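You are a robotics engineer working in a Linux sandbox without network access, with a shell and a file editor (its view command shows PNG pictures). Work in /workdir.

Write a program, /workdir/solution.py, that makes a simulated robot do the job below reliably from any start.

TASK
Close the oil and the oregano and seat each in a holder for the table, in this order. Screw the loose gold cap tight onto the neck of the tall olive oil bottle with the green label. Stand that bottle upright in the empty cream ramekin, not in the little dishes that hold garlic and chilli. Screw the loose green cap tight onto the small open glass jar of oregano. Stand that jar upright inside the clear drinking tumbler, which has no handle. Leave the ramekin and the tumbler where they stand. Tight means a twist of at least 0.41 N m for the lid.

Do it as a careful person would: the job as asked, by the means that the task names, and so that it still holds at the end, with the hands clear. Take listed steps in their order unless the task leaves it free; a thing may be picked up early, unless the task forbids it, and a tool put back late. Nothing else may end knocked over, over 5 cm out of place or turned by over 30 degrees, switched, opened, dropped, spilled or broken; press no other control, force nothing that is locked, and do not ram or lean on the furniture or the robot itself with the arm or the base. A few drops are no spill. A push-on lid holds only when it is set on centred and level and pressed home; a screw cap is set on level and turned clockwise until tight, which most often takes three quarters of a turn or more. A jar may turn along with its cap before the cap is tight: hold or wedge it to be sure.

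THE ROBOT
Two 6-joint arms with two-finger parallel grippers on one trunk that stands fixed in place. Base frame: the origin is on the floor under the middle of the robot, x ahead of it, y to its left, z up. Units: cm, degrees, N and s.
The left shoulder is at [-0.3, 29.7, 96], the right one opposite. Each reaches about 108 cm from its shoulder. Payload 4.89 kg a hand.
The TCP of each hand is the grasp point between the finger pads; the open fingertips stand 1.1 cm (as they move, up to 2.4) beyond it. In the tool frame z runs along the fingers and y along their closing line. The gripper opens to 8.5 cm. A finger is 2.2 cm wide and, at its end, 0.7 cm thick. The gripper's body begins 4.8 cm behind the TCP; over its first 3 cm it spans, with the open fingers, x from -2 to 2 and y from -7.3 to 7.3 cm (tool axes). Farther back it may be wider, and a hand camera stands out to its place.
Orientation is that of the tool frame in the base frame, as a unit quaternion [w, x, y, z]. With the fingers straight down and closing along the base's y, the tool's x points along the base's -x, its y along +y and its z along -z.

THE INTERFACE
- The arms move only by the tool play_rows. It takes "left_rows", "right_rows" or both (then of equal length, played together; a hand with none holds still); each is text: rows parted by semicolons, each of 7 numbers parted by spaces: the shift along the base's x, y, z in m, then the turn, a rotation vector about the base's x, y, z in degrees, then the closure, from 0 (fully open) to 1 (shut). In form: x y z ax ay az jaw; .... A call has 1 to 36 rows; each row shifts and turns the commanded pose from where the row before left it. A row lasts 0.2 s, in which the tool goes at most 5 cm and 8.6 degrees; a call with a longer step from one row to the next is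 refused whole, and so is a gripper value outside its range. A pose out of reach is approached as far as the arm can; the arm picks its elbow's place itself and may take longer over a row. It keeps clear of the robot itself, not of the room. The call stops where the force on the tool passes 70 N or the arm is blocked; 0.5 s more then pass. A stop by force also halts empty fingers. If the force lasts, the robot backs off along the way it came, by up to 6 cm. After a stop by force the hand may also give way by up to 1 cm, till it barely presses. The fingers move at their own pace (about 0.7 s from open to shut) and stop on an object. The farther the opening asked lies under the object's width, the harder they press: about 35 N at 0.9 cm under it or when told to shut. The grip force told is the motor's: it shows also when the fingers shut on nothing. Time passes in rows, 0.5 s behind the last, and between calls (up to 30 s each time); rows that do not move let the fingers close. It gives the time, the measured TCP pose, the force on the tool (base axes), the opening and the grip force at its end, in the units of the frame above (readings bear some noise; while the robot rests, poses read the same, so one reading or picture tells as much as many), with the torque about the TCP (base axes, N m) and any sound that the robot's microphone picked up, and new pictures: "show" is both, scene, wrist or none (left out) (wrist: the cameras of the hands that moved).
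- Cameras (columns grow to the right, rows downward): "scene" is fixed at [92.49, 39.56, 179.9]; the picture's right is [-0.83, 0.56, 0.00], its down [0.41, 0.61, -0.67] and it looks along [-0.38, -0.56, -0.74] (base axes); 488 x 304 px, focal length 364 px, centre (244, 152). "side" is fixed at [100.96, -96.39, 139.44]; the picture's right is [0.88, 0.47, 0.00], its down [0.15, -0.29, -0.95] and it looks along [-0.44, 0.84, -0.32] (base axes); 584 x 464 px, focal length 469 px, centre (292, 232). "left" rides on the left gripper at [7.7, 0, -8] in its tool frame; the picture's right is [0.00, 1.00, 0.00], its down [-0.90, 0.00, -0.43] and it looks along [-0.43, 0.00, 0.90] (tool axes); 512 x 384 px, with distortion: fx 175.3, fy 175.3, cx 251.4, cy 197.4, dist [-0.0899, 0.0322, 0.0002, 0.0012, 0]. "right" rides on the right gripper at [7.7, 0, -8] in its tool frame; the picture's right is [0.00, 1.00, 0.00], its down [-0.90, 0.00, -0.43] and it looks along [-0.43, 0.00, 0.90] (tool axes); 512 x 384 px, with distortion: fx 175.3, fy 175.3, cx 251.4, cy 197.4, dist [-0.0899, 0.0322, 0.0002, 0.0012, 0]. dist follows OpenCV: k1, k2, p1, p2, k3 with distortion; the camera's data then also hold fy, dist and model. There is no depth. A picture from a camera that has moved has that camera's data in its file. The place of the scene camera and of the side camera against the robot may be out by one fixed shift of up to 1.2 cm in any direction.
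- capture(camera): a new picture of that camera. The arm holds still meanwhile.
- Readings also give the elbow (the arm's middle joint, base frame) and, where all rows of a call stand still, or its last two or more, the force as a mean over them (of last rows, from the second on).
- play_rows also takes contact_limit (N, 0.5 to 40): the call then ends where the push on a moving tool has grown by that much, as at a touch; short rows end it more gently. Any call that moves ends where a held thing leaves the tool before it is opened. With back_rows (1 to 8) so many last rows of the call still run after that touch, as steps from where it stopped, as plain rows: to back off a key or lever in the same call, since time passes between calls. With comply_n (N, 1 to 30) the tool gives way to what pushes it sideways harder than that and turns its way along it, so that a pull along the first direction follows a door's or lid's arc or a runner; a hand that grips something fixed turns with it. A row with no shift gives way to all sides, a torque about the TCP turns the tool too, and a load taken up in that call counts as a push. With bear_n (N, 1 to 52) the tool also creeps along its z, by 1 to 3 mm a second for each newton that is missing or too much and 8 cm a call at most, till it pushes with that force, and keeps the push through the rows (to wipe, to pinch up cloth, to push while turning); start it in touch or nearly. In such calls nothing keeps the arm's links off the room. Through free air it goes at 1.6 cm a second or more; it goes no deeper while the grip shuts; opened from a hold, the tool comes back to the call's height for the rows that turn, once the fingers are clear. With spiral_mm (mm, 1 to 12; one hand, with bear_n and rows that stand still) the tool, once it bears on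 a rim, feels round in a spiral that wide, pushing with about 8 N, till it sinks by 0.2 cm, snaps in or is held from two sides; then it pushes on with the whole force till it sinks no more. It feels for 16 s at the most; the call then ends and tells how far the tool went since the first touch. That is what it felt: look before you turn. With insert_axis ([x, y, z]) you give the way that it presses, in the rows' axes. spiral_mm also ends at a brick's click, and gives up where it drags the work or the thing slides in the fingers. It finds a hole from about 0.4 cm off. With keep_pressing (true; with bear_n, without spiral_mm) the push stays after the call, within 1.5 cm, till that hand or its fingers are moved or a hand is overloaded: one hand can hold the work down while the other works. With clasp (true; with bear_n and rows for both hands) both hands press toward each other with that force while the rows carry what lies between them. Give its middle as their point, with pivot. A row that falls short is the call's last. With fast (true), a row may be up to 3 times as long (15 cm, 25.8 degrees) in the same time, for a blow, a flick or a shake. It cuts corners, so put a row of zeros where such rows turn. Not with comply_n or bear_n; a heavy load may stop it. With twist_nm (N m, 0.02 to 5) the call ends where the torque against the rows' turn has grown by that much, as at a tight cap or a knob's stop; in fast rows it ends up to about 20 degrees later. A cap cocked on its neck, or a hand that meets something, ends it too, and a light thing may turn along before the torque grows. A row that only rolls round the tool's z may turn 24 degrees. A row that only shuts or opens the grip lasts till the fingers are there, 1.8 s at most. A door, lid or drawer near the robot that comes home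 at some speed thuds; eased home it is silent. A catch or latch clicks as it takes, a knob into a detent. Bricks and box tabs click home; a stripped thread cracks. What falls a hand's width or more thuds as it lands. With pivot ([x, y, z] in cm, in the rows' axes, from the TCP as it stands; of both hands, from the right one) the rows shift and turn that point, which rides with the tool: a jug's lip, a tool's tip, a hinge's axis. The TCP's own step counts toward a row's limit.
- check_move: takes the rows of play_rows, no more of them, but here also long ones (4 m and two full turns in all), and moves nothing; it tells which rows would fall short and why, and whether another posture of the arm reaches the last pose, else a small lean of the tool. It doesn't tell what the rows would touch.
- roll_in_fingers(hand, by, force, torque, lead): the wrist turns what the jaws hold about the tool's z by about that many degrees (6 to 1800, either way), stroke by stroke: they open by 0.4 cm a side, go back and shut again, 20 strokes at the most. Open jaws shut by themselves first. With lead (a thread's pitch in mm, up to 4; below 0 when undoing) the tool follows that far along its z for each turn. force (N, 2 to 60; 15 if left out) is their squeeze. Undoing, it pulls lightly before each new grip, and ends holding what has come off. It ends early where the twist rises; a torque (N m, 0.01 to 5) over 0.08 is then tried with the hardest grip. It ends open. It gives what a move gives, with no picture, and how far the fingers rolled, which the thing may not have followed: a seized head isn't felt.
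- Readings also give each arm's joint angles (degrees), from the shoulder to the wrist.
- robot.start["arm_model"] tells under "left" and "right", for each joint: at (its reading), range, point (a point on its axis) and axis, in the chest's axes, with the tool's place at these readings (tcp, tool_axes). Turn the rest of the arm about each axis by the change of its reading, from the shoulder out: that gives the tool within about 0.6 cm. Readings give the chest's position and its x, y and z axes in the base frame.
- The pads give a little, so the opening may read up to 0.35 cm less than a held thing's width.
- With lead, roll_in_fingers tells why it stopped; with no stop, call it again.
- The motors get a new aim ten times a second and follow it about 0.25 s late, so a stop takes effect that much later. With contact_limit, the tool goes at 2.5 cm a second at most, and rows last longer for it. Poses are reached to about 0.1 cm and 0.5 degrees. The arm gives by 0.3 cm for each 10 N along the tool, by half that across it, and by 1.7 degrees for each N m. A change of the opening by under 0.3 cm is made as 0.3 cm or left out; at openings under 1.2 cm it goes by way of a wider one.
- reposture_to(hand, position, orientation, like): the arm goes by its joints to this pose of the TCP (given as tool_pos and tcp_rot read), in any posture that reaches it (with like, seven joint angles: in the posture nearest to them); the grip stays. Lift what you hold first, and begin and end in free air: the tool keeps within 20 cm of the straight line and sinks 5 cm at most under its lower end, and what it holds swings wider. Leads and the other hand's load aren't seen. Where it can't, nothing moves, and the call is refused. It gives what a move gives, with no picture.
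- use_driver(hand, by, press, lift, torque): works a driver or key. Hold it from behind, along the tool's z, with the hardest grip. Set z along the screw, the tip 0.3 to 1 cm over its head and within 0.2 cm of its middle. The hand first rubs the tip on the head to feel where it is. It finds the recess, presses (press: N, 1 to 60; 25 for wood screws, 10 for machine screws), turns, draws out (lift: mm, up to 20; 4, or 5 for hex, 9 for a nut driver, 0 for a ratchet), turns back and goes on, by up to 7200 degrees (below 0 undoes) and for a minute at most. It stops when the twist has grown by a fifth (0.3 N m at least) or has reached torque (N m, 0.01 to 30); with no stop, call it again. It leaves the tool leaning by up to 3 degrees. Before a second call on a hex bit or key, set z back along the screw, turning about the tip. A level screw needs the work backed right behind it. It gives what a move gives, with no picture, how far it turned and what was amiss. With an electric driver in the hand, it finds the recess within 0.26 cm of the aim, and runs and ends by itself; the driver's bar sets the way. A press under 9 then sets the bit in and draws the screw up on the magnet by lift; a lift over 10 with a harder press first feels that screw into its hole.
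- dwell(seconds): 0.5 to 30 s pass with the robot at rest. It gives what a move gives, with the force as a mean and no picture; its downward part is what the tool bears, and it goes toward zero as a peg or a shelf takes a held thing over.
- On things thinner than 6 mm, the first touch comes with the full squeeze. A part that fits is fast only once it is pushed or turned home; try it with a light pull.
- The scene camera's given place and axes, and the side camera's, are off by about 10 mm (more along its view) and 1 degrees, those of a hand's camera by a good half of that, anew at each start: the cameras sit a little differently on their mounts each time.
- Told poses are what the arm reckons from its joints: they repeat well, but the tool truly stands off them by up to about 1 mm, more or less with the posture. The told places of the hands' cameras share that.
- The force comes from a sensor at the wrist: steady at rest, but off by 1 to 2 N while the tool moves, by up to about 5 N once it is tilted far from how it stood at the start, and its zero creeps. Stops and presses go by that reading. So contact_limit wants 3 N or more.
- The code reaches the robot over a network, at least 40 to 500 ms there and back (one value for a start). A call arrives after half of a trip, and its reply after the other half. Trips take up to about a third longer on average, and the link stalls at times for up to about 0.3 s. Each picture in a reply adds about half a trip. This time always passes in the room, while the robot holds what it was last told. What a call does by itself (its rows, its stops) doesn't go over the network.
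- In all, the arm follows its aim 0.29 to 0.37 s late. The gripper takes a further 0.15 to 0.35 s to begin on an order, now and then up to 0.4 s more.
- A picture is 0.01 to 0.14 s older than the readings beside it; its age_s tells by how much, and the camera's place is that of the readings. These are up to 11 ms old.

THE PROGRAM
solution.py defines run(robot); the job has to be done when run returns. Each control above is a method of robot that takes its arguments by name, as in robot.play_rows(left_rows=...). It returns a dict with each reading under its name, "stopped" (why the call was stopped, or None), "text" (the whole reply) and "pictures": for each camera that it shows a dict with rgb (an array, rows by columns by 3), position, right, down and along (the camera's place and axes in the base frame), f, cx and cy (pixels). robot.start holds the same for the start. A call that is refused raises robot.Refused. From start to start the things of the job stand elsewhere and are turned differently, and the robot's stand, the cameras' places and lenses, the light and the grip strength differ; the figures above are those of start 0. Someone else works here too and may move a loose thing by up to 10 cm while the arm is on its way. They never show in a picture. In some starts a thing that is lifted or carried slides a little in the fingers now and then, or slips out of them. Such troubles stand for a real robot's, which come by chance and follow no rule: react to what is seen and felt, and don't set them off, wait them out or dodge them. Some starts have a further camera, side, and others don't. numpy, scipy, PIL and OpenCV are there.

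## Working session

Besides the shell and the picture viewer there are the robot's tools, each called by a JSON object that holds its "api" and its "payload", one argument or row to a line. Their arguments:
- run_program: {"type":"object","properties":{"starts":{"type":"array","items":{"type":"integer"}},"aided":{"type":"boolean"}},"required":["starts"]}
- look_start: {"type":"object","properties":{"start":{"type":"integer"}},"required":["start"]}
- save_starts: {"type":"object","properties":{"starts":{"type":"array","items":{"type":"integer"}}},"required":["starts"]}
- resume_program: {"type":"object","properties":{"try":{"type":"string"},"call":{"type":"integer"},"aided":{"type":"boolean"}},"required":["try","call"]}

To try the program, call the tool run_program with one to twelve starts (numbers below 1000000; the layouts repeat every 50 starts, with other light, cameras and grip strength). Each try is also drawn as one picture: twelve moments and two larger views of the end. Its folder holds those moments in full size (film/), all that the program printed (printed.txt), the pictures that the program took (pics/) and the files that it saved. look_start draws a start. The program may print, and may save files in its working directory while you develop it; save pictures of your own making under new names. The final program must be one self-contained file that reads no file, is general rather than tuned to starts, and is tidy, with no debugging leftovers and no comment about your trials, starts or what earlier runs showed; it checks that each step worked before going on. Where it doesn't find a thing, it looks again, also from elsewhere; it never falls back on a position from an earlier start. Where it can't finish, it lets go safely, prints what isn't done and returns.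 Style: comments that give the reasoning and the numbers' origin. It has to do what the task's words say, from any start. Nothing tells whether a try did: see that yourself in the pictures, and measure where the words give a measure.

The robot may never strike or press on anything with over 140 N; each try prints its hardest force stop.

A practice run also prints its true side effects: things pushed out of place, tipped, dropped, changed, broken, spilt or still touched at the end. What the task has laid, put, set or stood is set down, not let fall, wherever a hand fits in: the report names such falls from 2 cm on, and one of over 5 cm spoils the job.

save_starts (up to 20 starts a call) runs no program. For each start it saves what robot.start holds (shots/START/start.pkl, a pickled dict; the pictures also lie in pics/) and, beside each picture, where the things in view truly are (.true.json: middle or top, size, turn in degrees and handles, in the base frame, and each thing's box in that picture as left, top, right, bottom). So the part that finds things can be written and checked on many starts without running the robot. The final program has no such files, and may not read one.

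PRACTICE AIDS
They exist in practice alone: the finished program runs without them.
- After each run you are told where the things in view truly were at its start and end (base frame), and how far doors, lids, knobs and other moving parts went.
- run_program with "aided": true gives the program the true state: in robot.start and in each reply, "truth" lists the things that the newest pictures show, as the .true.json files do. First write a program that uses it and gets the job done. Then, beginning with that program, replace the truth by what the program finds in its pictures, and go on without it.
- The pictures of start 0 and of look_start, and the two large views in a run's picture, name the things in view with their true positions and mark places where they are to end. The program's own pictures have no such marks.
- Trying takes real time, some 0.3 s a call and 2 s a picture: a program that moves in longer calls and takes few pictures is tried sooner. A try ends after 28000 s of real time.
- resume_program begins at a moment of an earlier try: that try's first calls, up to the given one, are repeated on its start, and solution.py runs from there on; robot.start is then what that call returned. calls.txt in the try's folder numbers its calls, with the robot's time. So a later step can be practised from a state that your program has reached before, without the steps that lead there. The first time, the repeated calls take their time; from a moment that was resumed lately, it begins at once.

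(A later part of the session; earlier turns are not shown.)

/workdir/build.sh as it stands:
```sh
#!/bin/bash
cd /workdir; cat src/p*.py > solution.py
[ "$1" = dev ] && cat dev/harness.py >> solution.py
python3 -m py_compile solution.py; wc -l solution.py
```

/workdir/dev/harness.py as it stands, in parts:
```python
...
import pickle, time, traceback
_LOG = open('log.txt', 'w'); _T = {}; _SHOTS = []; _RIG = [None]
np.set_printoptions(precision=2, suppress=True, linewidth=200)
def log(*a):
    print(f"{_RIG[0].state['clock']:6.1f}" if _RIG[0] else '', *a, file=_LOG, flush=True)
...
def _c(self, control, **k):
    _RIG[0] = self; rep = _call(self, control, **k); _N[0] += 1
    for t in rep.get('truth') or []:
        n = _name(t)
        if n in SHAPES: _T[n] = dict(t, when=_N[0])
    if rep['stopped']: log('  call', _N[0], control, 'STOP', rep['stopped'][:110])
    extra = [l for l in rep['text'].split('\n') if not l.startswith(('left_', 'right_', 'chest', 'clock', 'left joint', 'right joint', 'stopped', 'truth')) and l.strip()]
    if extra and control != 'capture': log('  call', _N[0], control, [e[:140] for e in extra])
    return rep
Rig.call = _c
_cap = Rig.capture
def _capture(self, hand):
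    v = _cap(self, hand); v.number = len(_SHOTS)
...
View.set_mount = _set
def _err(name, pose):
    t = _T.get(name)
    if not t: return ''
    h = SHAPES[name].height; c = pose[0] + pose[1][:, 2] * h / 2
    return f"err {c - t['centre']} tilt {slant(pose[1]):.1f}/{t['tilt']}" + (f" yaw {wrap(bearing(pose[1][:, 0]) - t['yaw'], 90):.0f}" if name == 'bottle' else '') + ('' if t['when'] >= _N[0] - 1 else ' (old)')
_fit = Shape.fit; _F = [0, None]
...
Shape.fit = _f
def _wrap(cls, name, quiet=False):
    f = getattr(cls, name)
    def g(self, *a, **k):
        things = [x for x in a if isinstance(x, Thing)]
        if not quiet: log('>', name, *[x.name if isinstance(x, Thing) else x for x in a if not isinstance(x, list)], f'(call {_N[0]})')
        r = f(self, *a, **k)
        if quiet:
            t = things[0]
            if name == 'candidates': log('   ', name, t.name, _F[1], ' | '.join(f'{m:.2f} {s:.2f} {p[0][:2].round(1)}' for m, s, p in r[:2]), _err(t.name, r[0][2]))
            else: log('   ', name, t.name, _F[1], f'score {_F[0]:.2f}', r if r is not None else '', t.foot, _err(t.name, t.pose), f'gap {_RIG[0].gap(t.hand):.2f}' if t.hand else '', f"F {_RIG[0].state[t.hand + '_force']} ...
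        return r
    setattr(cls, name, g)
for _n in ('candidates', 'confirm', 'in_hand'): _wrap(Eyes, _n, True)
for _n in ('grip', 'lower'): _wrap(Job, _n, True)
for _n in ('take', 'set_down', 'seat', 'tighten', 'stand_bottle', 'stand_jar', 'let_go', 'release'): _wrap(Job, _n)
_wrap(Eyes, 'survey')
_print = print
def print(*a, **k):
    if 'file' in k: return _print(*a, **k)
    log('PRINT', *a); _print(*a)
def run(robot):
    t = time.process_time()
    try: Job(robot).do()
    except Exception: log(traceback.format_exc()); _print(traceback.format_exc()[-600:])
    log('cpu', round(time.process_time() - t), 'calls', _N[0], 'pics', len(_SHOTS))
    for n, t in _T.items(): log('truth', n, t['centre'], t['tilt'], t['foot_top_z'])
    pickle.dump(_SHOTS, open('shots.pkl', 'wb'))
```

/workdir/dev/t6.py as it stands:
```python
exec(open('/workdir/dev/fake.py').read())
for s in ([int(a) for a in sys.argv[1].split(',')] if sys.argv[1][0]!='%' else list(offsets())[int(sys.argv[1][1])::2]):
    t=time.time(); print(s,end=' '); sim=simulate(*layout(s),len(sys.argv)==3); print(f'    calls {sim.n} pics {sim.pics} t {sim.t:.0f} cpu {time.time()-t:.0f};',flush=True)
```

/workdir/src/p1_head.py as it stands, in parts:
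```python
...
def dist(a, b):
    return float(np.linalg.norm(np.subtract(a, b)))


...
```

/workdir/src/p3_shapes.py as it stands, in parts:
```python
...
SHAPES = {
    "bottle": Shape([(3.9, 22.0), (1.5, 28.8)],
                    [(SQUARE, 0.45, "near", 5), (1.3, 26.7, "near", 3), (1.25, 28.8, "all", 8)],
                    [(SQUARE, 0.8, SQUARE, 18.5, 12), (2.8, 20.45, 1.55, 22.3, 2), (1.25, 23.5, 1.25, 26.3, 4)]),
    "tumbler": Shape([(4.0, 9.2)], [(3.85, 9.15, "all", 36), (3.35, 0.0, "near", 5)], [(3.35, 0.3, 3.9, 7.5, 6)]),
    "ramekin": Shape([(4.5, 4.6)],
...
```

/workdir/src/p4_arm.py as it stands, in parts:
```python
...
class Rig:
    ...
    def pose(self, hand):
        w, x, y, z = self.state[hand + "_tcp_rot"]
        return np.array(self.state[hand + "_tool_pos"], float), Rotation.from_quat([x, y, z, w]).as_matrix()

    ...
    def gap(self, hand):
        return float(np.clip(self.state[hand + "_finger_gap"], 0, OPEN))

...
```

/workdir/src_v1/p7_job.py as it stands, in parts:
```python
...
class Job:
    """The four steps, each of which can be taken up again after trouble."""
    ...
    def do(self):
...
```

```bash
cd /workdir && cat src/p4_arm.py src/p5_plan.py
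```

```text
# ---------------------------------------------------------------- the arms

class Arm:
    """One arm's kinematics, from the model that the robot tells, and its bulk as spheres."""

    JOINTS = [0, 1, 3, 4, 5, 6]  # of the seven readings, the third belongs to no joint
    # Elbow up, with the wrist bent the one way for work from above and the other way for
    # work from the side.
    ABOVE, SIDE = [17, -15, 77, 62, 90, 18], [20, 10, 100, 20, -90, 0]

    def __init__(self, start, hand):
        model = start["arm_model"][hand]
        origin, chest = np.array(start["chest position"]), np.array(start["chest axes"])
        self.zero = np.array(model["at"])[self.JOINTS]
        self.limits = np.array(model["range"], float)[self.JOINTS]
        self.points = origin + np.array(model["point"])[self.JOINTS] @ chest
        self.axes = unit(np.array(model["axis"])[self.JOINTS] @ chest)
        self.tcp = origin + np.array(model["tcp"]) @ chest
        self.frame = Rotation.from_matrix((np.array(model["tool_axes"]) @ chest).T).as_matrix()
        self.posture = self.SIDE if hand == LEFT else self.ABOVE

    def chain(self, joints):
        """The tool's pose, and a point and the direction of each joint's axis."""
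        rotation, shift, points, axes = np.eye(3), np.zeros(3), [], []
        for point, axis, angle in zip(self.points, self.axes, joints - self.zero):
            points.append(rotation @ point + shift)
            axes.append(rotation @ axis)
            joint = turn(axis * angle)
            shift = shift + rotation @ (point - joint @ point)
            rotation = rotation @ joint
        return (rotation @ self.tcp + shift, rotation @ self.frame), np.array(points), np.array(axes)

    def solve(self, pose, near=None):
        """Joint angles for a pose, by damped Newton steps; None where it is out of reach."""
        joints = np.array(self.posture if near is None else near, float)
        for _ in range(25):
            (tcp, frame), points, axes = self.chain(joints)
            # 30 cm weigh as much as a radian.
            miss = np.r_[(pose[0] - tcp) / 30, cv2.Rodrigues(pose[1] @ frame.T)[0].ravel()]
            if np.abs(miss).max() < 2e-3:
                return joints
            jacobian = np.c_[np.cross(axes, tcp - points) / 30, axes].T
            step = jacobian.T @ np.linalg.solve(jacobian @ jacobian.T + 1e-4 * np.eye(6), miss)
            joints = np.clip(joints + np.degrees(step) * min(1, 0.5 / np.abs(step).max()), *self.limits.T)
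        return None

    def easy_yaw(self, point):
        """The heading of the hand at this point that leaves the wrist freest: along the arm."""
        return bearing(point - self.points[0]) + (10 if self.posture is self.SIDE else 0)

    def slack(self, joints):
        """Degrees left to the nearest joint limit, and to the wrist's dead points at 0 and 180."""
        bend = joints[4] * np.sign(self.posture[4])
        return min((joints - self.limits[:, 0]).min(), (self.limits[:, 1] - joints).min(), bend - 8, 172 - bend)

    def spheres(self, joints, gap):
        """Rows of x, y, z and radius. The hand's are traced from the other hand's pictures."""
        (tcp, frame), points, axes = self.chain(joints)
        half, tip = gap / 2, tip_reach(gap)
        finger = [(-0.55, half + 0.4, tip - 0.55, 0.65), (0.55, half + 0.4, tip - 0.55, 0.65),
                  (0, half + 0.6, tip - 2.3, 1.2), (0, half + 1.3, tip - 5.3, 2.2), (0, 3.4, -7, 2.4)]
        hand = np.array(finger + [(x, -y, z, r) for x, y, z, r in finger]
                        + [(0, 0, -7, 2.4), (0, 0, -10.5, 3.8), (-3.5, 0, -10.9, 2.2)]  # palm, cable box
                        + [(8, 0, -9.6, 3.2), (4.5, 0, -11, 2.5)]  # camera, bracket
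                        + [(0, 0, z, 4.3) for z in range(-14, -29, -4)])
        # The upper arm runs beside the forearm, in the plane of the shoulder.
        elbow = points[2] + axes[1] * (axes[1] @ (points[1] - points[2]))
        links = [(points[1], elbow, 6.5, 5), (points[2], points[3], 5.5, 8), (points[3], points[4], 5, 3),
                 (points[4], tcp - 24.2 * frame[:, 2], 4.5, 3)]
        return np.vstack([np.c_[tcp + hand[:, :3] @ frame.T, hand[:, 3]]]
                         + [np.c_[np.linspace(a, b, count), [radius] * count] for a, b, radius, count in links])


class Rig:
    """The robot's controls in terms of poses, and its latest readings."""

    def __init__(self, robot):
        self.robot, self.state = robot, dict(robot.start)
        self.arms = {hand: Arm(robot.start, hand) for hand in (LEFT, RIGHT)}
        self.closure = {LEFT: 0.0, RIGHT: 0.0}

    def call(self, control, **arguments):
        try:
            reply = getattr(self.robot, control)(**arguments)
        except self.robot.Refused as refusal:
            raise Trouble(f"{control} was refused: {refusal}") from refusal
        self.state.update(reply)
        return reply

    def pose(self, hand):
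        w, x, y, z = self.state[hand + "_tcp_rot"]
        return np.array(self.state[hand + "_tool_pos"], float), Rotation.from_quat([x, y, z, w]).as_matrix()

    def joints(self, hand):
        return np.array(self.state[hand + "_joint angles"], float)[Arm.JOINTS]

    def gap(self, hand):
        return float(np.clip(self.state[hand + "_finger_gap"], 0, OPEN))

    def spheres(self, hand):
        return self.arms[hand].spheres(self.joints(hand), self.gap(hand))

    def play(self, paths, **options):
        """Play equally long lists of poses, by hand; returns why it was stopped, or None."""
        rows = {hand: [" ".join(f"{v:.6f}" for v in (*(b[0] - a[0]) / 100, *turn_between(a[1], b[1]), self.closure[hand]))
                       for a, b in zip(path, path[1:])] for hand, path in paths.items()}
        for first in range(0, max(map(len, rows.values())), 36):
            texts = {hand + "_rows": ";".join(rows[hand][first:first + 36]) for hand in rows}
            stopped = self.call("play_rows", **texts, **options)["stopped"]
            if stopped:
                return stopped
        return None

    def move(self, hand, *poses, step=4.0, limit=None):
        """Go straight from pose to pose in free air; still rows keep the arm from cutting corners.

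        With a `limit` (N) it goes slowly, and stops where the force changes by that much.
        """
        path = [self.pose(hand)]
        for pose in poses:
            if dist(path[-1][0], pose[0]) > 0.01 or not np.allclose(path[-1][1], pose[1]):
                path += stepped([path[-1], pose], step, 2 * step)[1:] + [pose]
        stopped = self.play({hand: path + path[-1:]}, **({"contact_limit": limit} if limit else {}))
        if stopped:
            raise Trouble(f"the {hand} hand was stopped: {stopped}")
        if dist(self.pose(hand)[0], poses[-1][0]) > 1.0:
            raise Trouble(f"the {hand} hand fell short")

    def move_both(self, goals):
        """Both hands straight to their goals, in the same rows."""
        rows = max(len(stepped([self.pose(hand), goal], 4.5, 8)) for hand, goal in goals.items())
        paths = {hand: [between(self.pose(hand), goal, min(i / (rows - 1), 1)) for i in range(rows + 2)]
                 for hand, goal in goals.items()}
        stopped = self.play(paths)
        if stopped:
            raise Trouble(f"the hands were stopped: {stopped}")

    def place(self, hand, pose):
        """Go to a pose nearby, and take out what the first move leaves over."""
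        for _ in range(2):
            if dist(self.pose(hand)[0], pose[0]) > 0.06 or np.linalg.norm(turn_between(self.pose(hand)[1], pose[1])) > 0.5:
                self.move(hand, pose, step=1.5)

    def feel(self, hand, pose, limit, step=0.3):
        """Creep toward a pose until the push grows by `limit` N; returns whether it was stopped."""
        return bool(self.play({hand: stepped([self.pose(hand), pose], step, 2)}, contact_limit=limit))

    def set_gap(self, hand, gap):
        """Open or shut the fingers; returns the opening that they come to."""
        self.closure[hand] = float(np.clip(1 - gap / OPEN, 0, 1))
        self.play({hand: [self.pose(hand)] * 4})
        return self.gap(hand)

    def reposture(self, hand, pose, posture):
        joints = self.arms[hand].solve(pose, posture)
        x, y, z, w = Rotation.from_matrix(pose[1]).as_quat().tolist()
        self.call("reposture_to", hand=hand, position=pose[0].tolist(), orientation=[w, x, y, z],
                  like=np.insert(joints, 2, 0).tolist())

    def capture(self, hand):
        picture = self.call("capture", camera=hand)["pictures"][hand]
        return View(picture, hand, self.pose(hand), self.gap(hand), self.spheres(OTHER[hand]))


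# ---------------------------------------------------------------- room to move

WIDE = 1.5  # the clearance kept where there is a choice: five times the error of a place
TIGHT = 0.4  # the least clearance that will do for a slow, straight approach
LANE = 9.0  # the length of that approach: it starts clear of the widest thing
BLOCKED = -99.0  # the margin of what is out of reach
# Where an idle hand waits: high, and aside of all the work.
REST = {LEFT: (np.array([52.0, 42.0, 132.0]), side_frame(15, 25)), RIGHT: (np.array([46.0, -36.0, 126.0]), top_frame(0))}


class Grip(typing.NamedTuple):
    """How a hand takes a thing."""

    hand: str
    height: float  # of the point at which it grips
    depth: float  # how far beyond the TCP that point lies
    width: float  # of the thing there

    @property
    def opening(self):
        """The gap with which the hand comes and goes: 1.2 to spare on either side."""
        return min(self.width + 2.4, OPEN)


# To hold a vessel against the twist: the bottle over its middle, with the hand above the low
# things, and the jar as low as the hand's cable box allows.
HOLD = {"bottle": Grip(LEFT, 15.5, 0.0, 6.2), "jar": Grip(LEFT, 6.3, 0.4, 4.3)}
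# To move a thing about: the open jar by its neck, a cap with the fingertips 0.2 above the counter.
MOVE = {"bottle": HOLD["bottle"], "jar": Grip(RIGHT, 9.3, 1.3, 3.3),
        "gold cap": Grip(RIGHT, 1.1, 1.5, 3.25), "green cap": Grip(RIGHT, 1.1, 1.5, 3.9)}
# To lift a closed vessel into its holder: the heavy bottle by its neck, where the cap lies over
# the fingers, and the jar by its cap, which stays above the tumbler's rim.
HOIST = {"bottle": Grip(LEFT, 25.4, 0.8, 2.7), "jar": Grip(RIGHT, 9.5, 1.0, 3.9)}


def roomy(options, margin):
    """The options with a wide margin, in their order; then the tight ones, the best first."""
    tight = []
    for option in options:
        room = margin(option)
        if room >= WIDE:
            yield option
        elif room >= TIGHT:
            tight.append((room, option))
    yield from (option for _, option in sorted(tight, key=lambda entry: -entry[0]))


def best_margin(options, margin):
    """The margin of the roomiest option; more than wide is not looked for."""
    best = BLOCKED
    for option in options:
        best = max(best, margin(option))
        if best >= WIDE:
            break
    return best


class Thing:
    """A thing and its pose (the middle of its foot, its axes), on the counter or in a hand."""

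    def __init__(self, name, rig):
        self.name, self.rig = name, rig
        self.shape, self.mouth = SHAPES[name], SHAPES[name].height
        self.hand, self.grip, self.local = None, None, None
        self.tight = False  # of a vessel: its cap is screwed on
        self.loose = True  # not yet in its holder, and as a holder still empty
        self.ruled_out = []  # places where a close look did not find it

    def put(self, pose, hand=None):
        """Note its pose; in a hand it rides with the tool from now on."""
        tcp, frame = self.rig.pose(hand) if hand else (np.zeros(3), np.eye(3))
        self.hand, self.local = hand, (frame.T @ (pose[0] - tcp), frame.T @ pose[1])

    def pose_with(self, tool):
        return tool[0] + tool[1] @ self.local[0], tool[1] @ self.local[1]

    @property
    def pose(self):
        return self.pose_with(self.rig.pose(self.hand)) if self.hand else self.local

    @property
    def foot(self):
        return self.pose[0]

    def at(self, height):
        """The point of its axis at this height over its foot."""
        foot, axes = self.pose
        return foot + height * axes[:, 2]

    def tool_for(self, foot, yaw=0.0):
        """The tool's pose that holds it upright at `foot`, turned by `yaw` from how it is now."""
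        frame = turn(UP * yaw) @ righting(self.pose[1]) @ self.rig.pose(self.hand)[1]
        return foot - frame @ self.local[0], frame

    def spheres(self, pose):
        """Its bulk in a hand: the rim of its foot, and balls up its axis."""
        radius = self.shape.radius
        balls = [(*((radius - 0.3) * heading(a))[:2], 0.3, 0.3) for a in range(0, 360, 30)]
        bottom = radius
        for radius, top in self.shape.tiers:
            balls += [(0, 0, z, radius) for z in np.arange(bottom, top, radius)]
            bottom = top
        balls = np.array(balls)
        return np.c_[pose[0] + balls[:, :3] @ pose[1].T, balls[:, 3]]


class Planner:
    """Keeps arms and loads off the things, the room and each other."""

    HEADROOM = 11.0  # an idle hand travels above all that is lower than the jar, known or not

    def __init__(self, rig, things):
        self.rig, self.things = rig, things
        self.dishes = []  # what looks like the ramekin but for its colour
        self.edge = 60.0  # the counter's front edge; the survey measures it

    def cylinders(self, hand, ignore):
        """Rows of x, y, radius and top for all that is in this hand's way."""
        standing = [t for t in self.things.values() if t.local and t not in ignore and not (hand and t.hand == hand)]
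        rows = [(*t.foot[:2], radius, t.foot[2] + top) for t in standing for radius, top in t.shape.tiers]
        return np.reshape(rows + [(*foot[:2], 4.5, COUNTER + 5) for foot in self.dishes], (-1, 4))

    @staticmethod
    def gaps(spheres, cylinders, others):
        """How far spheres keep from each cylinder, and last from other spheres."""
        beside = np.linalg.norm(spheres[:, None, :2] - cylinders[:, :2], axis=2) - cylinders[:, 2]
        over = spheres[:, 2:3] - cylinders[:, 3]
        apart = np.hypot(np.maximum(beside, 0), np.maximum(over, 0)) + np.minimum(np.maximum(beside, over), 0)
        between = np.linalg.norm(spheres[:, None, :3] - others[:, :3], axis=2) - others[:, 3]
        return np.r_[(apart - spheres[:, 3:]).min(0), (between - spheres[:, 3:]).min()]

    def at_rest(self, hand):
        arm = self.rig.arms[hand]
        return arm.spheres(arm.solve(REST[hand]), OPEN)

    def gauge(self, hand, ignore=(), gap=None, other_arm=None):
        """A function from joint angles to clearances, as things stand; the counter's comes first."""
        arm, cylinders = self.rig.arms[hand], self.cylinders(hand, ignore)
        gap = self.rig.gap(hand) if gap is None else gap
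        other_arm = self.rig.spheres(OTHER[hand]) if other_arm is None else other_arm
        loads = [t for t in self.things.values() if t.hand == hand and t not in ignore]

        def clearances(joints):
            spheres = arm.spheres(joints, gap)
            x, y, z, radius = spheres.T
            room = [(z - radius)[x > self.edge - 15].min(initial=200) - COUNTER,
                    (self.edge + 42 - x - radius).min(),  # tall things and a shelf stand behind that
                    (np.maximum(y + 42, 160 - z) - radius).min(),  # the hood over the stove
                    arm.slack(joints) / 8]  # 12 degrees count as wide
            spheres = np.vstack([spheres] + [t.spheres(t.pose_with(arm.chain(joints)[0])) for t in loads])
            return np.r_[room, self.gaps(spheres, cylinders, other_arm)]
        return clearances

    def margin(self, hand, poses, gauge, floor=0.0):
        """The least clearance at these poses; far below zero if one is out of reach.

        The counter's height is known exactly, so it only has to be cleared by `floor`.
        """
        least, joints = np.inf, None
        for pose in poses:
            joints = self.rig.arms[hand].solve(pose, joints)
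            if joints is None:
                return BLOCKED
            height, *clear = gauge(joints)
            least = min(least, *clear) if height >= floor else BLOCKED
            if least < TIGHT:
                break
        return least

    def grasps(self, thing, grip):
        """Tool poses that grip a standing thing, the plainest first."""
        hand, height, depth, _ = grip
        easy = self.rig.arms[hand].easy_yaw(thing.foot)
        if hand == LEFT:
            # The bottle's body is taken by its flat faces. A slight dip lifts the hand's rear off the counter.
            first, every = (bearing(thing.pose[1][:, 0]), 90) if grip is HOLD["bottle"] else (easy, 10)
            yaws = sorted(wrap(first + np.arange(0, 360, every)), key=lambda yaw: abs(yaw - easy))
            frames = [(side_frame(yaw, dip), 0) for dip in (4, 20)[:1 + thing.shape.square] for yaw in yaws if -90 < yaw < 70]
        else:
            # A lean reaches farther, or gets round a neighbour; it lowers a corner of the fingertips.
            frames = [(top_frame(easy + yaw, lean), 0.017 * abs(lean)) for lean in (0, 12, 24, -12, -24, 36)
                      for yaw in sorted(range(-140, 141, 20), key=abs)]
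        return [(thing.at(height + rise) - depth * frame[:, 2], frame) for frame, rise in frames]

    def lane(self, thing, grip, ignore=(), other_arm=None):
        """A function that gives the margin of the open hand's straight way to a grip on the thing."""
        gauge = self.gauge(grip.hand, [thing, *ignore], grip.opening, other_arm)
        return lambda pose: self.margin(grip.hand, [backed(pose, LANE * share) for share in (0, 0.5, 1)], gauge)

    def both_lanes(self, thing, grip, goal):
        """A margin for grasps that also counts the room at the goal, where any yaw will do."""
        here = self.lane(thing, grip)
        there = self.lane(thing, grip, [t for t in self.things.values() if dist(t.foot[:2], goal[:2]) < 1])
        by_lean = {}

        def margin(grasp):
            lean = round(grasp[1][2, 0], 2)
            if lean not in by_lean:
                turns = (turn(UP * yaw) for yaw in sorted(range(-180, 180, 20), key=abs))
                by_lean[lean] = best_margin(((goal + t @ (grasp[0] - thing.foot), t @ grasp[1]) for t in turns), there)
            return by_lean[lean] if by_lean[lean] < TIGHT else min(by_lean[lean], here(grasp))
        return margin

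    def spots(self, thing, near):
        """Free places for the thing on the counter's front strip, those close to `near` and roomy first."""
        grid = ground_grid((self.edge + thing.shape.radius + 1.5, self.edge + 24), (-40, 30), 1.5).reshape(-1, 3)
        others = self.cylinders(None, [thing])
        free = (np.linalg.norm(grid[:, None, :2] - others[:, :2], axis=2) - others[:, 2]).min(1) - thing.shape.radius
        cost = np.linalg.norm(grid - above(near, 0), axis=1) - 6 * np.minimum(free, 4)
        return [grid[i] for i in np.argsort(cost) if free[i] > WIDE]

    @staticmethod
    def vias(arm, start, goal, loads):
        """Poses that a way may lead through: behind and above its ends, and scattered between them."""
        (first, joints), (last, end_joints) = start, goal
        top = max(first[0][2], last[0][2])
        for end, back in itertools.product((first, last), (0, 6, 14)):
            x, y, z = backed(end, back)[0]
            for height in (z, *(top + rise for rise in (0, 3, 9, 16, 26))):
                yield np.array([x, y, height]), end[1]
        chance = np.random.default_rng(0)
        for spread in np.linspace(2, 16, 160):
            share = chance.uniform()
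            x, y = between(first, last, share)[0][:2] + chance.normal(0, spread, 2)
            # The hand turns the way round that its joints allow, and keeps a load upright.
            frame = arm.chain(joints + (end_joints - joints) * share)[0][1]
            for load in loads:
                frame = righting(frame @ load.local[1]) @ frame
            yield np.array([x, y, top + spread * chance.choice([0, 0, 0, 0.7, 1.5])]), frame

    def route(self, hand, goal, wide):
        """Poses that lead the hand to its goal with the clearance `wide`, or None.

        The cheapest way through the via poses is tried, and the legs that are blocked are struck out.
        """
        arm, gauge, start = self.rig.arms[hand], self.gauge(hand), self.rig.pose(hand)
        nodes = [(start, self.rig.joints(hand)), (goal, arm.solve(goal))]
        if nodes[1][1] is None:
            return None
        ends = [(pose[0], gauge(joints)) for pose, joints in nodes]
        loads = [t for t in self.things.values() if t.hand == hand]
        wanted = np.full(len(ends[0][1]), wide)
        if not loads:
            wanted[0] = self.HEADROOM
        # A load stays over the counter's front strip: behind it lie a board and other flat things.
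        reach = [t.pose_with(pose)[0][0] for t in loads for pose in (start, goal)]
        nearest, farthest = min(reach + [self.edge + 2.5]) - 0.5, max(reach + [self.edge + 24]) + 0.5

        def fits(pose, joints):
            # Tight ends are as they are, but farther from them the way has to widen.
            need = np.min([wanted] + [clear + 0.2 * max(dist(pose[0], point) - 4, 0) for point, clear in ends], 0)
            over_strip = all(nearest < t.pose_with(pose)[0][0] < farthest for t in loads)
            return joints is not None and over_strip and (gauge(joints) > need - 0.2).all()

        def free(a, b):
            count = len(stepped([a[0], b[0]], 2, 8)) - 1
            # A coarse look along the whole leg finds most blocks sooner.
            for step in sorted(range(1, count), key=lambda n: -(n & -n)):
                pose, guess = between(a[0], b[0], step / count), a[1] + (b[1] - a[1]) * step / count
                joints = arm.solve(pose, guess)
                if not fits(pose, joints) or np.abs(joints - guess).max() > 45:
                    return False
            return True

        if free(*nodes):
            return [goal]
        nodes += [node for node in ((pose, arm.solve(pose)) for pose in self.vias(arm, *nodes, loads)) if fits(*node)]
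        points = np.array([pose[0] for pose, _ in nodes])
        # A stop costs 3, and rising costs extra: what is carried low cannot fall far.
        rise = np.maximum(points[:, 2] - points[:2, 2].max(), 0) * (2.0 if loads else 0.1)
        cost = np.linalg.norm(points[:, None] - points, axis=2) + rise + rise[:, None] + 3
        tried = {}
        while len(tried) < 1500:
            before = csgraph.dijkstra(cost, indices=0, return_predecessors=True)[1]
            if before[1] < 0:
                break
            way = [1]
            while way[0]:
                way.insert(0, before[way[0]])
            for leg in zip(way, way[1:]):
                if leg not in tried:
                    tried[leg] = free(nodes[leg[0]], nodes[leg[1]])
                if not tried[leg]:
                    cost[leg] = cost[leg[::-1]] = np.inf
                    break
            else:
                return [nodes[n][0] for n in way[1:]]
        return None

    def travel(self, hand, goals, step=4.0, limit=None):
        """Go to the first of the goals to which there is a way; returns that goal."""
        for goal in itertools.islice(goals, 3):
            poses = self.route(hand, goal, WIDE) or self.route(hand, goal, WIDE / 2)
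            if poses:
                self.rig.move(hand, *poses, step=step, limit=limit)
                return goal
        raise Trouble(f"there is no free way for the {hand} hand")
```

```bash
cd /workdir && cat src/p6_eyes.py; cat dev/off.py; cat plan_all.sh; cat dev/exp_head.py
```

```text
# ---------------------------------------------------------------- finding things

FLAT = np.eye(3)[:2]  # the ways in which a standing thing can be elsewhere


class Eyes:
    """Finds the things with the hand cameras and keeps their poses up to date."""

    # Position, yaw and lean for the left hand, mirrored for the right: higher than the bottle,
    # and so that each part of the counter is seen from several sides.
    SURVEY = [((46, 15, 126), -10, 35), ((64, 15, 126), -35, 15), ((70, 24, 126), 0, 5),
              ((66, 32, 125), 50, 8), ((64, 45, 125), -60, 15), ((47, 45, 123), 10, 40)]
    SURE = 0.42  # true outlines score 0.5 to 0.8 from near by, chance ones up to 0.3
    ASTRAY = 13.0  # how far from its place a thing is sought that someone may have moved

    def __init__(self, rig, planner, things):
        self.rig, self.planner, self.things = rig, planner, things
        self.speckle, self.rounds = Speckle(), 0

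    def look(self, hand):
        view = self.rig.capture(hand)
        self.speckle.correct([view])
        return view

    def candidates(self, thing, views, grid, taken):
        """The likeliest poses on a grid, the best first: merit, score of the outline alone, pose."""
        shape, feet = thing.shape, grid.reshape(-1, 3)
        for foot, radius in taken:
            feet = feet[np.linalg.norm(feet[:, :2] - foot[:2], axis=1) > radius + shape.radius - 2]
        turns = [turn(UP * yaw) for yaw in ((0, 30, 60) if shape.square else (0,))]
        scores = np.array([shape.score(views, feet, axes, 1.4) for axes in turns])
        best, found = scores.max(0), []
        # A small, plain outline has many chance rivals, which only the colour rules out.
        for _ in range(12 if thing.name.endswith("cap") else 4):
            i = best.argmax()
            score, pose = shape.fit(views, (feet[i], turns[scores[:, i].argmax()]), FLAT, 0.6, 20 * shape.square)
            found.append((score - 0.4 * wrong_colour(thing.name, views, pose[0]), score, pose))
            best[np.linalg.norm(feet - feet[i], axis=1) < 3] = -1
        return sorted(found, key=lambda entry: -entry[0])

    def _sweep(self):
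        """Pictures of the whole counter from both hands; each round stands a little elsewhere."""
        rig, views = self.rig, []
        if rig.joints(LEFT)[4] < 0:
            rig.reposture(LEFT, (np.array([44.0, 40.0, 132.0]), top_frame(0)), Arm.ABOVE)
        change = (0, 1, -1)[self.rounds % 3]
        self.rounds += 1
        for (x, y, z), yaw, lean in self.SURVEY:
            goals = {hand: (np.array([x - 3.0 * abs(change), side * y, z]), top_frame(side * yaw + 15 * change, lean))
                     for hand, side in ((LEFT, 1), (RIGHT, -1))}
            rig.move_both(goals)
            views += [rig.capture(LEFT), rig.capture(RIGHT)]
        rig.move_both({LEFT: (np.array([44.0, 40.0, 132.0]), top_frame(0)), RIGHT: REST[RIGHT]})
        rig.reposture(LEFT, REST[LEFT], Arm.SIDE)
        return views

    def survey(self):
        """Find all loose things anew. Both hands are empty and high when it starts."""
        views = self._sweep()
        self.speckle.start(views)
        edge = self.planner.edge = self.speckle.front_edge(views)
        grid = ground_grid((edge, edge + 40), (-62, 62), 0.5)
        taken = [(t.foot, t.shape.radius) for t in self.things.values() if not t.loose]
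        doubtful = []
        # The things with the clearest outlines come first, and their places are then taken.
        for thing in [t for t in self.things.values() if t.loose]:
            found = self.candidates(thing, views, grid, taken + [(foot, 2.5) for foot in thing.ruled_out])
            thing.put(found[0][2])
            taken.append((thing.foot, thing.shape.radius))
            if thing.name == "ramekin":
                self.planner.dishes = [pose[0] for _, score, pose in found[1:] if score > 0.45 and dist(pose[0], thing.foot) > 9]
            if found[0][0] < 0.5 or found[0][0] - found[1][0] < 0.1:
                doubtful.append(thing)
        for thing in doubtful:
            self.locate(thing, LEFT if thing.shape.square else RIGHT)
        if doubtful:
            self.rest(LEFT)
            self.rest(RIGHT)

    def rest(self, hand):
        if dist(self.rig.pose(hand)[0], REST[hand][0]) > 1:
            self.planner.travel(hand, [REST[hand]])

    def viewpoints(self, hand, target, subjects, aside, near):
        """Poses that look at a point, from `aside` of the arm's own direction and from `near` on."""
        planner = self.planner
        yaw = self.rig.arms[hand].easy_yaw(target) + aside
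        frame, tilts = (side_frame, (15, 30, 45)) if hand == LEFT else (top_frame, (15, 30, 45, 60, 0))
        options = sorted(itertools.product((0, 5, 10, 17, 25), (0, -20, 20, -40, 40, -70, 70), range(len(tilts))),
                         key=lambda o: o[0] + abs(o[1]) / 4 + 2 * o[2])
        gauge = planner.gauge(hand)
        cylinders, other_arm = planner.cylinders(hand, subjects), self.rig.spheres(OTHER[hand])

        def margin(pose):
            camera = pose[0] + pose[1] @ [7.7, 0, -8]
            sight = np.c_[np.linspace(camera, target + 3 * unit(camera - target), 12), np.linspace(0, 1.5, 12)]
            room = planner.margin(hand, [pose], gauge, planner.HEADROOM) - 1
            # A view that is partly blocked is a last resort.
            return room if planner.gaps(sight, cylinders, other_arm).min() > 0 else min(room, 1.0)
        return roomy((backed((target, frame(yaw + turned, tilts[tilt])), near + farther)
                      for farther, turned, tilt in options), margin)

    def look_at(self, hand, target, subjects, asides=(-35, 35), near=14.0):
        views = []
        for aside in asides:
            self.planner.travel(hand, self.viewpoints(hand, target, subjects, aside, near))
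            views.append(self.look(hand))
        return views

    def seek(self, thing, views):
        """Look for a loose thing round its last place; returns how far off it is, or None."""
        x, y, _ = thing.foot
        grid = ground_grid((x - self.ASTRAY, x + self.ASTRAY), (y - self.ASTRAY, y + self.ASTRAY), 0.35)
        taken = [(t.foot, t.shape.radius) for t in self.things.values() if t is not thing and not t.hand]
        merit, _, pose = self.candidates(thing, views, grid, taken)[0]
        if merit < self.SURE:
            return None
        off = dist(pose[0], thing.foot)
        thing.put(pose)
        return off

    def locate(self, thing, hand):
        """Look closely at a standing thing, from more sides if need be, and follow it if it has moved."""
        for asides in ((-35, 35), (0, -70, 70), (-20, 20)):
            views = self.look_at(hand, thing.at(thing.shape.height / 2), [thing], asides)
            off = self.seek(thing, views)
            if off is not None and off < 5:
                return views
        thing.ruled_out = thing.ruled_out[-1:] + [thing.foot]
        raise Trouble(f"the {thing.name} is not where it was seen")

    def confirm(self, thing, views, reach=0.6):
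        """Whether the views show a standing thing at its place; if so, the place is refined."""
        _, pose = thing.shape.fit(views, thing.pose, FLAT, reach, 10 * thing.shape.square)
        if thing.shape.score(views[-1:], *pose)[0] < 0.75 * self.SURE:
            return False
        thing.put(pose)
        return True

    def aim(self, cap, vessel):
        """Measure the vessel's mouth, and how far the cap over it has slid in the fingers."""
        views = [self.look(RIGHT)]
        # One view cannot tell all ways of sliding apart; down is the one that the weight goes.
        score, pose = cap.shape.fit(views, cap.pose, [UP], 1.8)
        # Where it has not slid, the best match is less than 0.3 off and hardly better.
        if dist(pose[0], cap.foot) > 0.3 and score > cap.shape.score(views, *cap.pose)[0] + 0.15:
            cap.put(pose, RIGHT)
        score, pose = MOUTHS[vessel.name].fit(views, vessel.pose, FLAT, 0.5)
        if score > self.SURE:
            vessel.put(pose, LEFT)
import sys,pickle,glob,json,time,os
sys.path.insert(0,'/workdir')
from mont import *
for f in sorted(glob.glob('/workdir/src/p*.py')): exec(compile(open(f).read(),f,'exec'))
np.set_printoptions(precision=2,suppress=True,linewidth=170)
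RUNS=sorted(glob.glob('/workdir/runs/00[89]_start*'),key=lambda r:int(r.split('start')[1]))
NAMES={'olive oil bottle':'bottle','ramekin':'ramekin','spice jar':'jar','tumbler':'tumbler'}
def truth(s):
    T={}
    for f in glob.glob(f'/workdir/shots/{s%50}/pics/*.true.json'):
        for t in json.load(open(f))['things']:
            if t['name'] in NAMES: T[NAMES[t['name']]]=np.array(t['centre'][:2]+[t['yaw']])
    return T
def load(run):
    S=[s for s in pickle.load(open(run+'/shots.pkl','rb')) if s['cam'] in (LEFT,RIGHT)]
    V=[View(s,s['cam'],(s['p'],s['R']),s['gap'],np.zeros((0,4))) for s in S]
    if os.path.exists(run+'/mount.pkl'):
        err=pickle.load(open(run+'/mount.pkl','rb'))
        for v in V: v.set_mount(err[v.hand])
    for v,s in zip(V,S): v.truth=s['truth']
    return V
def shots(run):
    S=pickle.load(open(f'/workdir/runs/{run}/shots.pkl','rb')); V=[]
    for s in S:
        v=View(dict(s['pic'],rgb=cv2.imdecode(s['png'],1)),s['hand'],s['pose'],s['gap'],s['other']); v.set_mount(s.get('mount',np.zeros(6))); v.truth=s['truth']; v.call=s['call']; V.append(v)
    return V
def bgr(v): return np.ascontiguousarray(v.rgb[...,::-1])
def overlay(v,shape,pose,zoom=4,size=100,centre=None,gain=1.0):
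    pts,_=shape.outline(((v.place-pose[0])@pose[1])[None]); px=v.project(pts[0]@pose[1].T+pose[0])
    c=(px.min(0)+px.max(0))/2 if centre is None else np.array(centre,float)
    M=np.array([[zoom,0,(size/2-c[0])*zoom],[0,zoom,(size/2-c[1])*zoom]])
    im=cv2.warpAffine((255*(bgr(v)/255.)**gain).astype(np.uint8),M,(int(size*zoom),int(size*zoom)),flags=cv2.INTER_CUBIC)
    for p in px@M[:,:2].T+M[:,2]: cv2.circle(im,tuple(np.round(p*16).astype(int)),24,(255,0,255),-1,16,4)
    return im
def tpose(v,name,h=None):
    t=v.truth[name]; return np.array(t['centre'][:2]+[t['foot_top_z'][0]]), turn(UP*t['yaw'])
#!/bin/bash
cd /workdir
(python dev/t6.py %0 > v/t0.txt 2>&1 &  python dev/t6.py %1 > v/t1.txt 2>&1; wait); cat v/t0.txt v/t1.txt | sed 's/Both are closed and stand in their holders./OK/; s/Not done.*//' | tr -d '\n' | sed 's/cpu [0-9]*;/&\n/g' | cut -c1-300

np.set_printoptions(precision=2, suppress=True, linewidth=200)
def _name(t):
    if t['name'] == 'lid': return 'gold cap' if min(t['size'][:2]) < 3.6 else 'green cap'
    return {'olive oil bottle': 'bottle', 'spice jar': 'jar'}.get(t['name'], t['name'])
def tru(rig, cam='scene'):
    r = rig.call('capture', camera=cam)
    return {_name(t): t for t in r['truth']}
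def extra(rep):
    return [l for l in rep['text'].split('\n') if not l.startswith(('left_', 'right_', 'chest', 'clock', 'left joint', 'right joint', 'stopped', 'truth')) and l.strip()]
```

```bash
cd /workdir && python - <<'E'
s=open('dev/harness.py').read()
a=s.index("def _wrap(cls"); b=s.index("_print = print")
new='''def _wrap(cls, name, quiet=False):
    f = getattr(cls, name)
    def g(self, *a, **k):
        things = [x for x in a if isinstance(x, Thing)]
        if not quiet: log('>', name, *[x.name if isinstance(x, Thing) else x for x in a if not isinstance(x, (list, Grip))], f'(call {_N[0]})')
        r = f(self, *a, **k)
        if name == 'roll': log('    rolled', r)
        if quiet:
            t = things[0]
            if name == 'candidates': log('   ', name, t.name, _F[1] if len(_F[1]) < 6 else 'survey', ' | '.join(f'{m:.2f} {s:.2f} {p[0][:2].round(1)}' for m, s, p in r[:2]), _err(t.name, r[0][2], t))
            elif name == 'aim': log('   ', name, _F[1], f'mouth score {_F[0]:.2f}', *[f'{t.name} {_err(t.name, t.pose, t)}' for t in things])
            else: log('   ', name, t.name, *([_F[1], f'score {_F[0]:.2f}'] if name == 'confirm' else []), r if r is not None else '', t.foot, _err(t.name, t.pose, t), f'gap {_RIG[0].gap(t.hand):.2f}' if t.hand else '', f"F {_RIG[0].state[t.hand + '_force']} T {_RIG[0].state[t.hand + '_wrist_torque']}" if name in ('lower', 'carry', 'insert') else '')
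        return r
    setattr(cls, name, g)
for _n in ('candidates', 'confirm', 'aim'): _wrap(Eyes, _n, True)
for _n in ('shut_on', 'lower', 'carry', 'insert'): _wrap(Hands, _n, True)
for _n in ('take', 'set_down', 'let_go', 'release'): _wrap(Hands, _n)
for _n in ('seat', 'tighten', 'roll', 'stand', 'check_stands'): _wrap(Job, _n)
_wrap(Eyes, 'survey')
'''
s=s[:a]+new+s[b:]
s=s.replace('''def _err(name, pose):
    t = _T.get(name)
    if not t: return ''
    h = SHAPES[name].height; c = pose[0] + pose[1][:, 2] * h / 2
''','''def _err(name, pose, thing=None):
    t = _T.get(name)
    if not t: return ''
    if t['when'] < _N[0] - 1 and thing is not None and thing.hand: return ''
    h = SHAPES[name].height; c = pose[0] + pose[1][:, 2] * h / 2
''')
s=s.replace('''        if n in SHAPES: _T[n] = dict(t, when=_N[0])
''','''        if n in SHAPES:
            held = _JOB[0] and n in _JOB[0].things and _JOB[0].things[n].hand
            if n in _T and not held and not _T[n].get('held') and dist(_T[n]['centre'], t['centre']) > 1.0: log('  !! moved', n, _T[n]['centre'], '->', t['centre'], 'tilt', t['tilt'], 'calls', _T[n]['when'], _N[0])
            _T[n] = dict(t, when=_N[0], held=held)
    if _JOB[0]:
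        for n, t in _JOB[0].things.items():
            if t.hand and n in _T: _T[n]['held'] = True
''')
s=s.replace("_RIG = [None]","_RIG = [None]; _JOB = [None]")
s=s.replace("    try: Job(robot).do()","    try: _JOB[0] = Job(robot); _JOB[0].do()")
open('dev/harness.py','w').write(s)
E
./build.sh dev
```

```text
1532 solution.py
```

{"api": "run_program", "payload": {
  "starts": [0,1,5],
  "aided": true
}}

```text
start 0: the program ran to its end; ended at 1099 s after 390 calls; force stops 0; side effects: none; picture: runs/012_start0/film.png
truly, at the start (base frame, cm): olive oil bottle middle [77.4, 6.1, 105.8], turned 1.0 degrees; ramekin middle [64.8, 12.5, 93.7], turned -22.0 degrees; spice jar middle [72.4, -11.0, 96.4], turned 18.0 degrees; tumbler middle [78.5, -51.4, 96.0], turned 171.0 degrees
truly, at the end (base frame, cm): olive oil bottle middle [64.7, 12.4, 106.6], turned -19.0 degrees; ramekin middle [64.7, 12.4, 93.7], turned -22.0 degrees; spice jar middle [73.4, -11.9, 96.4], turned 6.0 degrees; tumbler middle [78.5, -51.4, 96.0], turned 171.0 degrees; lid middle [64.7, 12.4, 120.3], turned 1.0 degrees
truly, parts that move: kitchen scale tare button slides from 0 (shut) to 2 (open) mm: -0 at the start, -0 to -0 on the way, -0 at the end; top drawer slides from 0 (shut) to 575 (open) mm: 0 at the start, 0 to 0 on the way, 0 at the end; second drawer slides from 0 (shut) to 575 (open) mm: 0 at the start, 0 to 0 on the way, 0 at the end
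Trouble in screwing the green cap onto the jar: the green cap stopped -0.6 cm over its seat at the jar.
Trouble in screwing the green cap onto the jar: the green cap stopped 1.3 cm over its seat at the jar.
Trouble in screwing the green cap onto the jar: the green cap has fallen off.
Trouble in screwing the green cap onto the jar: there is no free way for the right hand.
Trouble in screwing the green cap onto the jar: there is no free way for the right hand.
Trouble in screwing the green cap onto the jar: there is no free way for the right hand.
Trouble in screwing the green cap onto the jar: there is no free way for the right hand.
Not done: screwing the green cap onto the jar; standing the jar in the tumbler

start 1: the program ran to its end; ended at 471 s after 188 calls; force stops 0; side effects: none; picture: runs/012_start1/film.png
truly, at the start (base frame, cm): olive oil bottle middle [72.8, -0.9, 105.8], turned -141.0 degrees; ramekin middle [69.9, 23.1, 93.7], turned 155.0 degrees; spice jar middle [65.1, -22.0, 96.4], turned -14.0 degrees; tumbler middle [71.8, -34.5, 96.0], turned 105.0 degrees
truly, at the end (base frame, cm): olive oil bottle middle [70.0, 23.1, 106.6], turned -98.0 degrees; ramekin middle [69.9, 23.1, 93.7], turned 155.0 degrees; spice jar middle [71.5, -34.6, 97.6], turned -23.0 degrees; tumbler middle [71.8, -34.5, 96.0], turned 105.0 degrees; lid middle [70.0, 23.1, 120.3], turned 21.0 degrees; lid middle [71.5, -34.6, 102.0], turned 111.0 degrees
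truly, parts that move: kitchen scale tare button slides from 0 (shut) to 2 (open) mm: -0 at the start, -0 to -0 on the way, -0 at the end; back left burner knob turns from 0 (shut) to 165 (open) degrees: 0 at the start, 0 to 0 on the way, 0 at the end; top drawer slides from 0 (shut) to 575 (open) mm: 0 at the start, 0 to 0 on the way, 0 at the end; second drawer slides from 0 (shut) to 575 (open) mm: 0 at the start, 0 to 0 on the way, 0 at the end
Both are closed and stand in their holders.

start 5: the program ran to its end; ended at 737 s after 346 calls; force stops 0; side effects: none; picture: runs/012_start5/film.png
truly, at the start (base frame, cm): olive oil bottle middle [75.6, -7.4, 105.8], turned 51.0 degrees; ramekin middle [72.9, 24.4, 93.7], turned 55.0 degrees; spice jar middle [74.1, -23.7, 96.4], turned 53.0 degrees; tumbler middle [77.0, -33.4, 96.0], turned -13.0 degrees
truly, at the end (base frame, cm): olive oil bottle middle [72.8, 24.4, 106.6], turned 81.0 degrees; ramekin middle [72.9, 24.4, 93.7], turned 55.0 degrees; spice jar middle [74.1, -23.7, 96.4], turned 53.0 degrees; tumbler middle [77.0, -33.4, 96.0], turned -13.0 degrees; lid middle [72.8, 24.4, 120.3], turned -44.0 degrees
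truly, parts that move: back left burner knob turns from 0 (shut) to 165 (open) degrees: 0 at the start, 0 to 0 on the way, 0 at the end; top drawer slides from 0 (shut) to 575 (open) mm: 0 at the start, 0 to 0 on the way, 0 at the end; second drawer slides from 0 (shut) to 575 (open) mm: 0 at the start, 0 to 0 on the way, 0 at the end; kitchen scale tare button slides from 0 (shut) to 2 (open) mm: -0 at the start, -0 to -0 on the way, -0 at the end
Trouble in screwing the gold cap onto the bottle: the right hand was stopped: stopped in row 7 (right hand): the held thing left the tool; the commanded pose is now the measured one.
Trouble in standing the bottle in the ramekin: the left hand was stopped: stopped in row 1 (left hand): the force on the tool changed by as much as was asked; the commanded pose now lies on the row's line, as far along as the tool got.
Trouble in standing the bottle in the ramekin: the bottle is not seen upright in the ramekin.
Trouble in standing the bottle in the ramekin: the ramekin is not where it was seen.
Trouble in standing the bottle in the ramekin: the ramekin is not where it was seen.
Trouble in standing the bottle in the ramekin: the ramekin is not where it was seen.
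Trouble in standing the bottle in the ramekin: the ramekin is not where it was seen.
Not done: standing the bottle in the ramekin; screwing the green cap onto the jar; standing the jar in the tumbler
```

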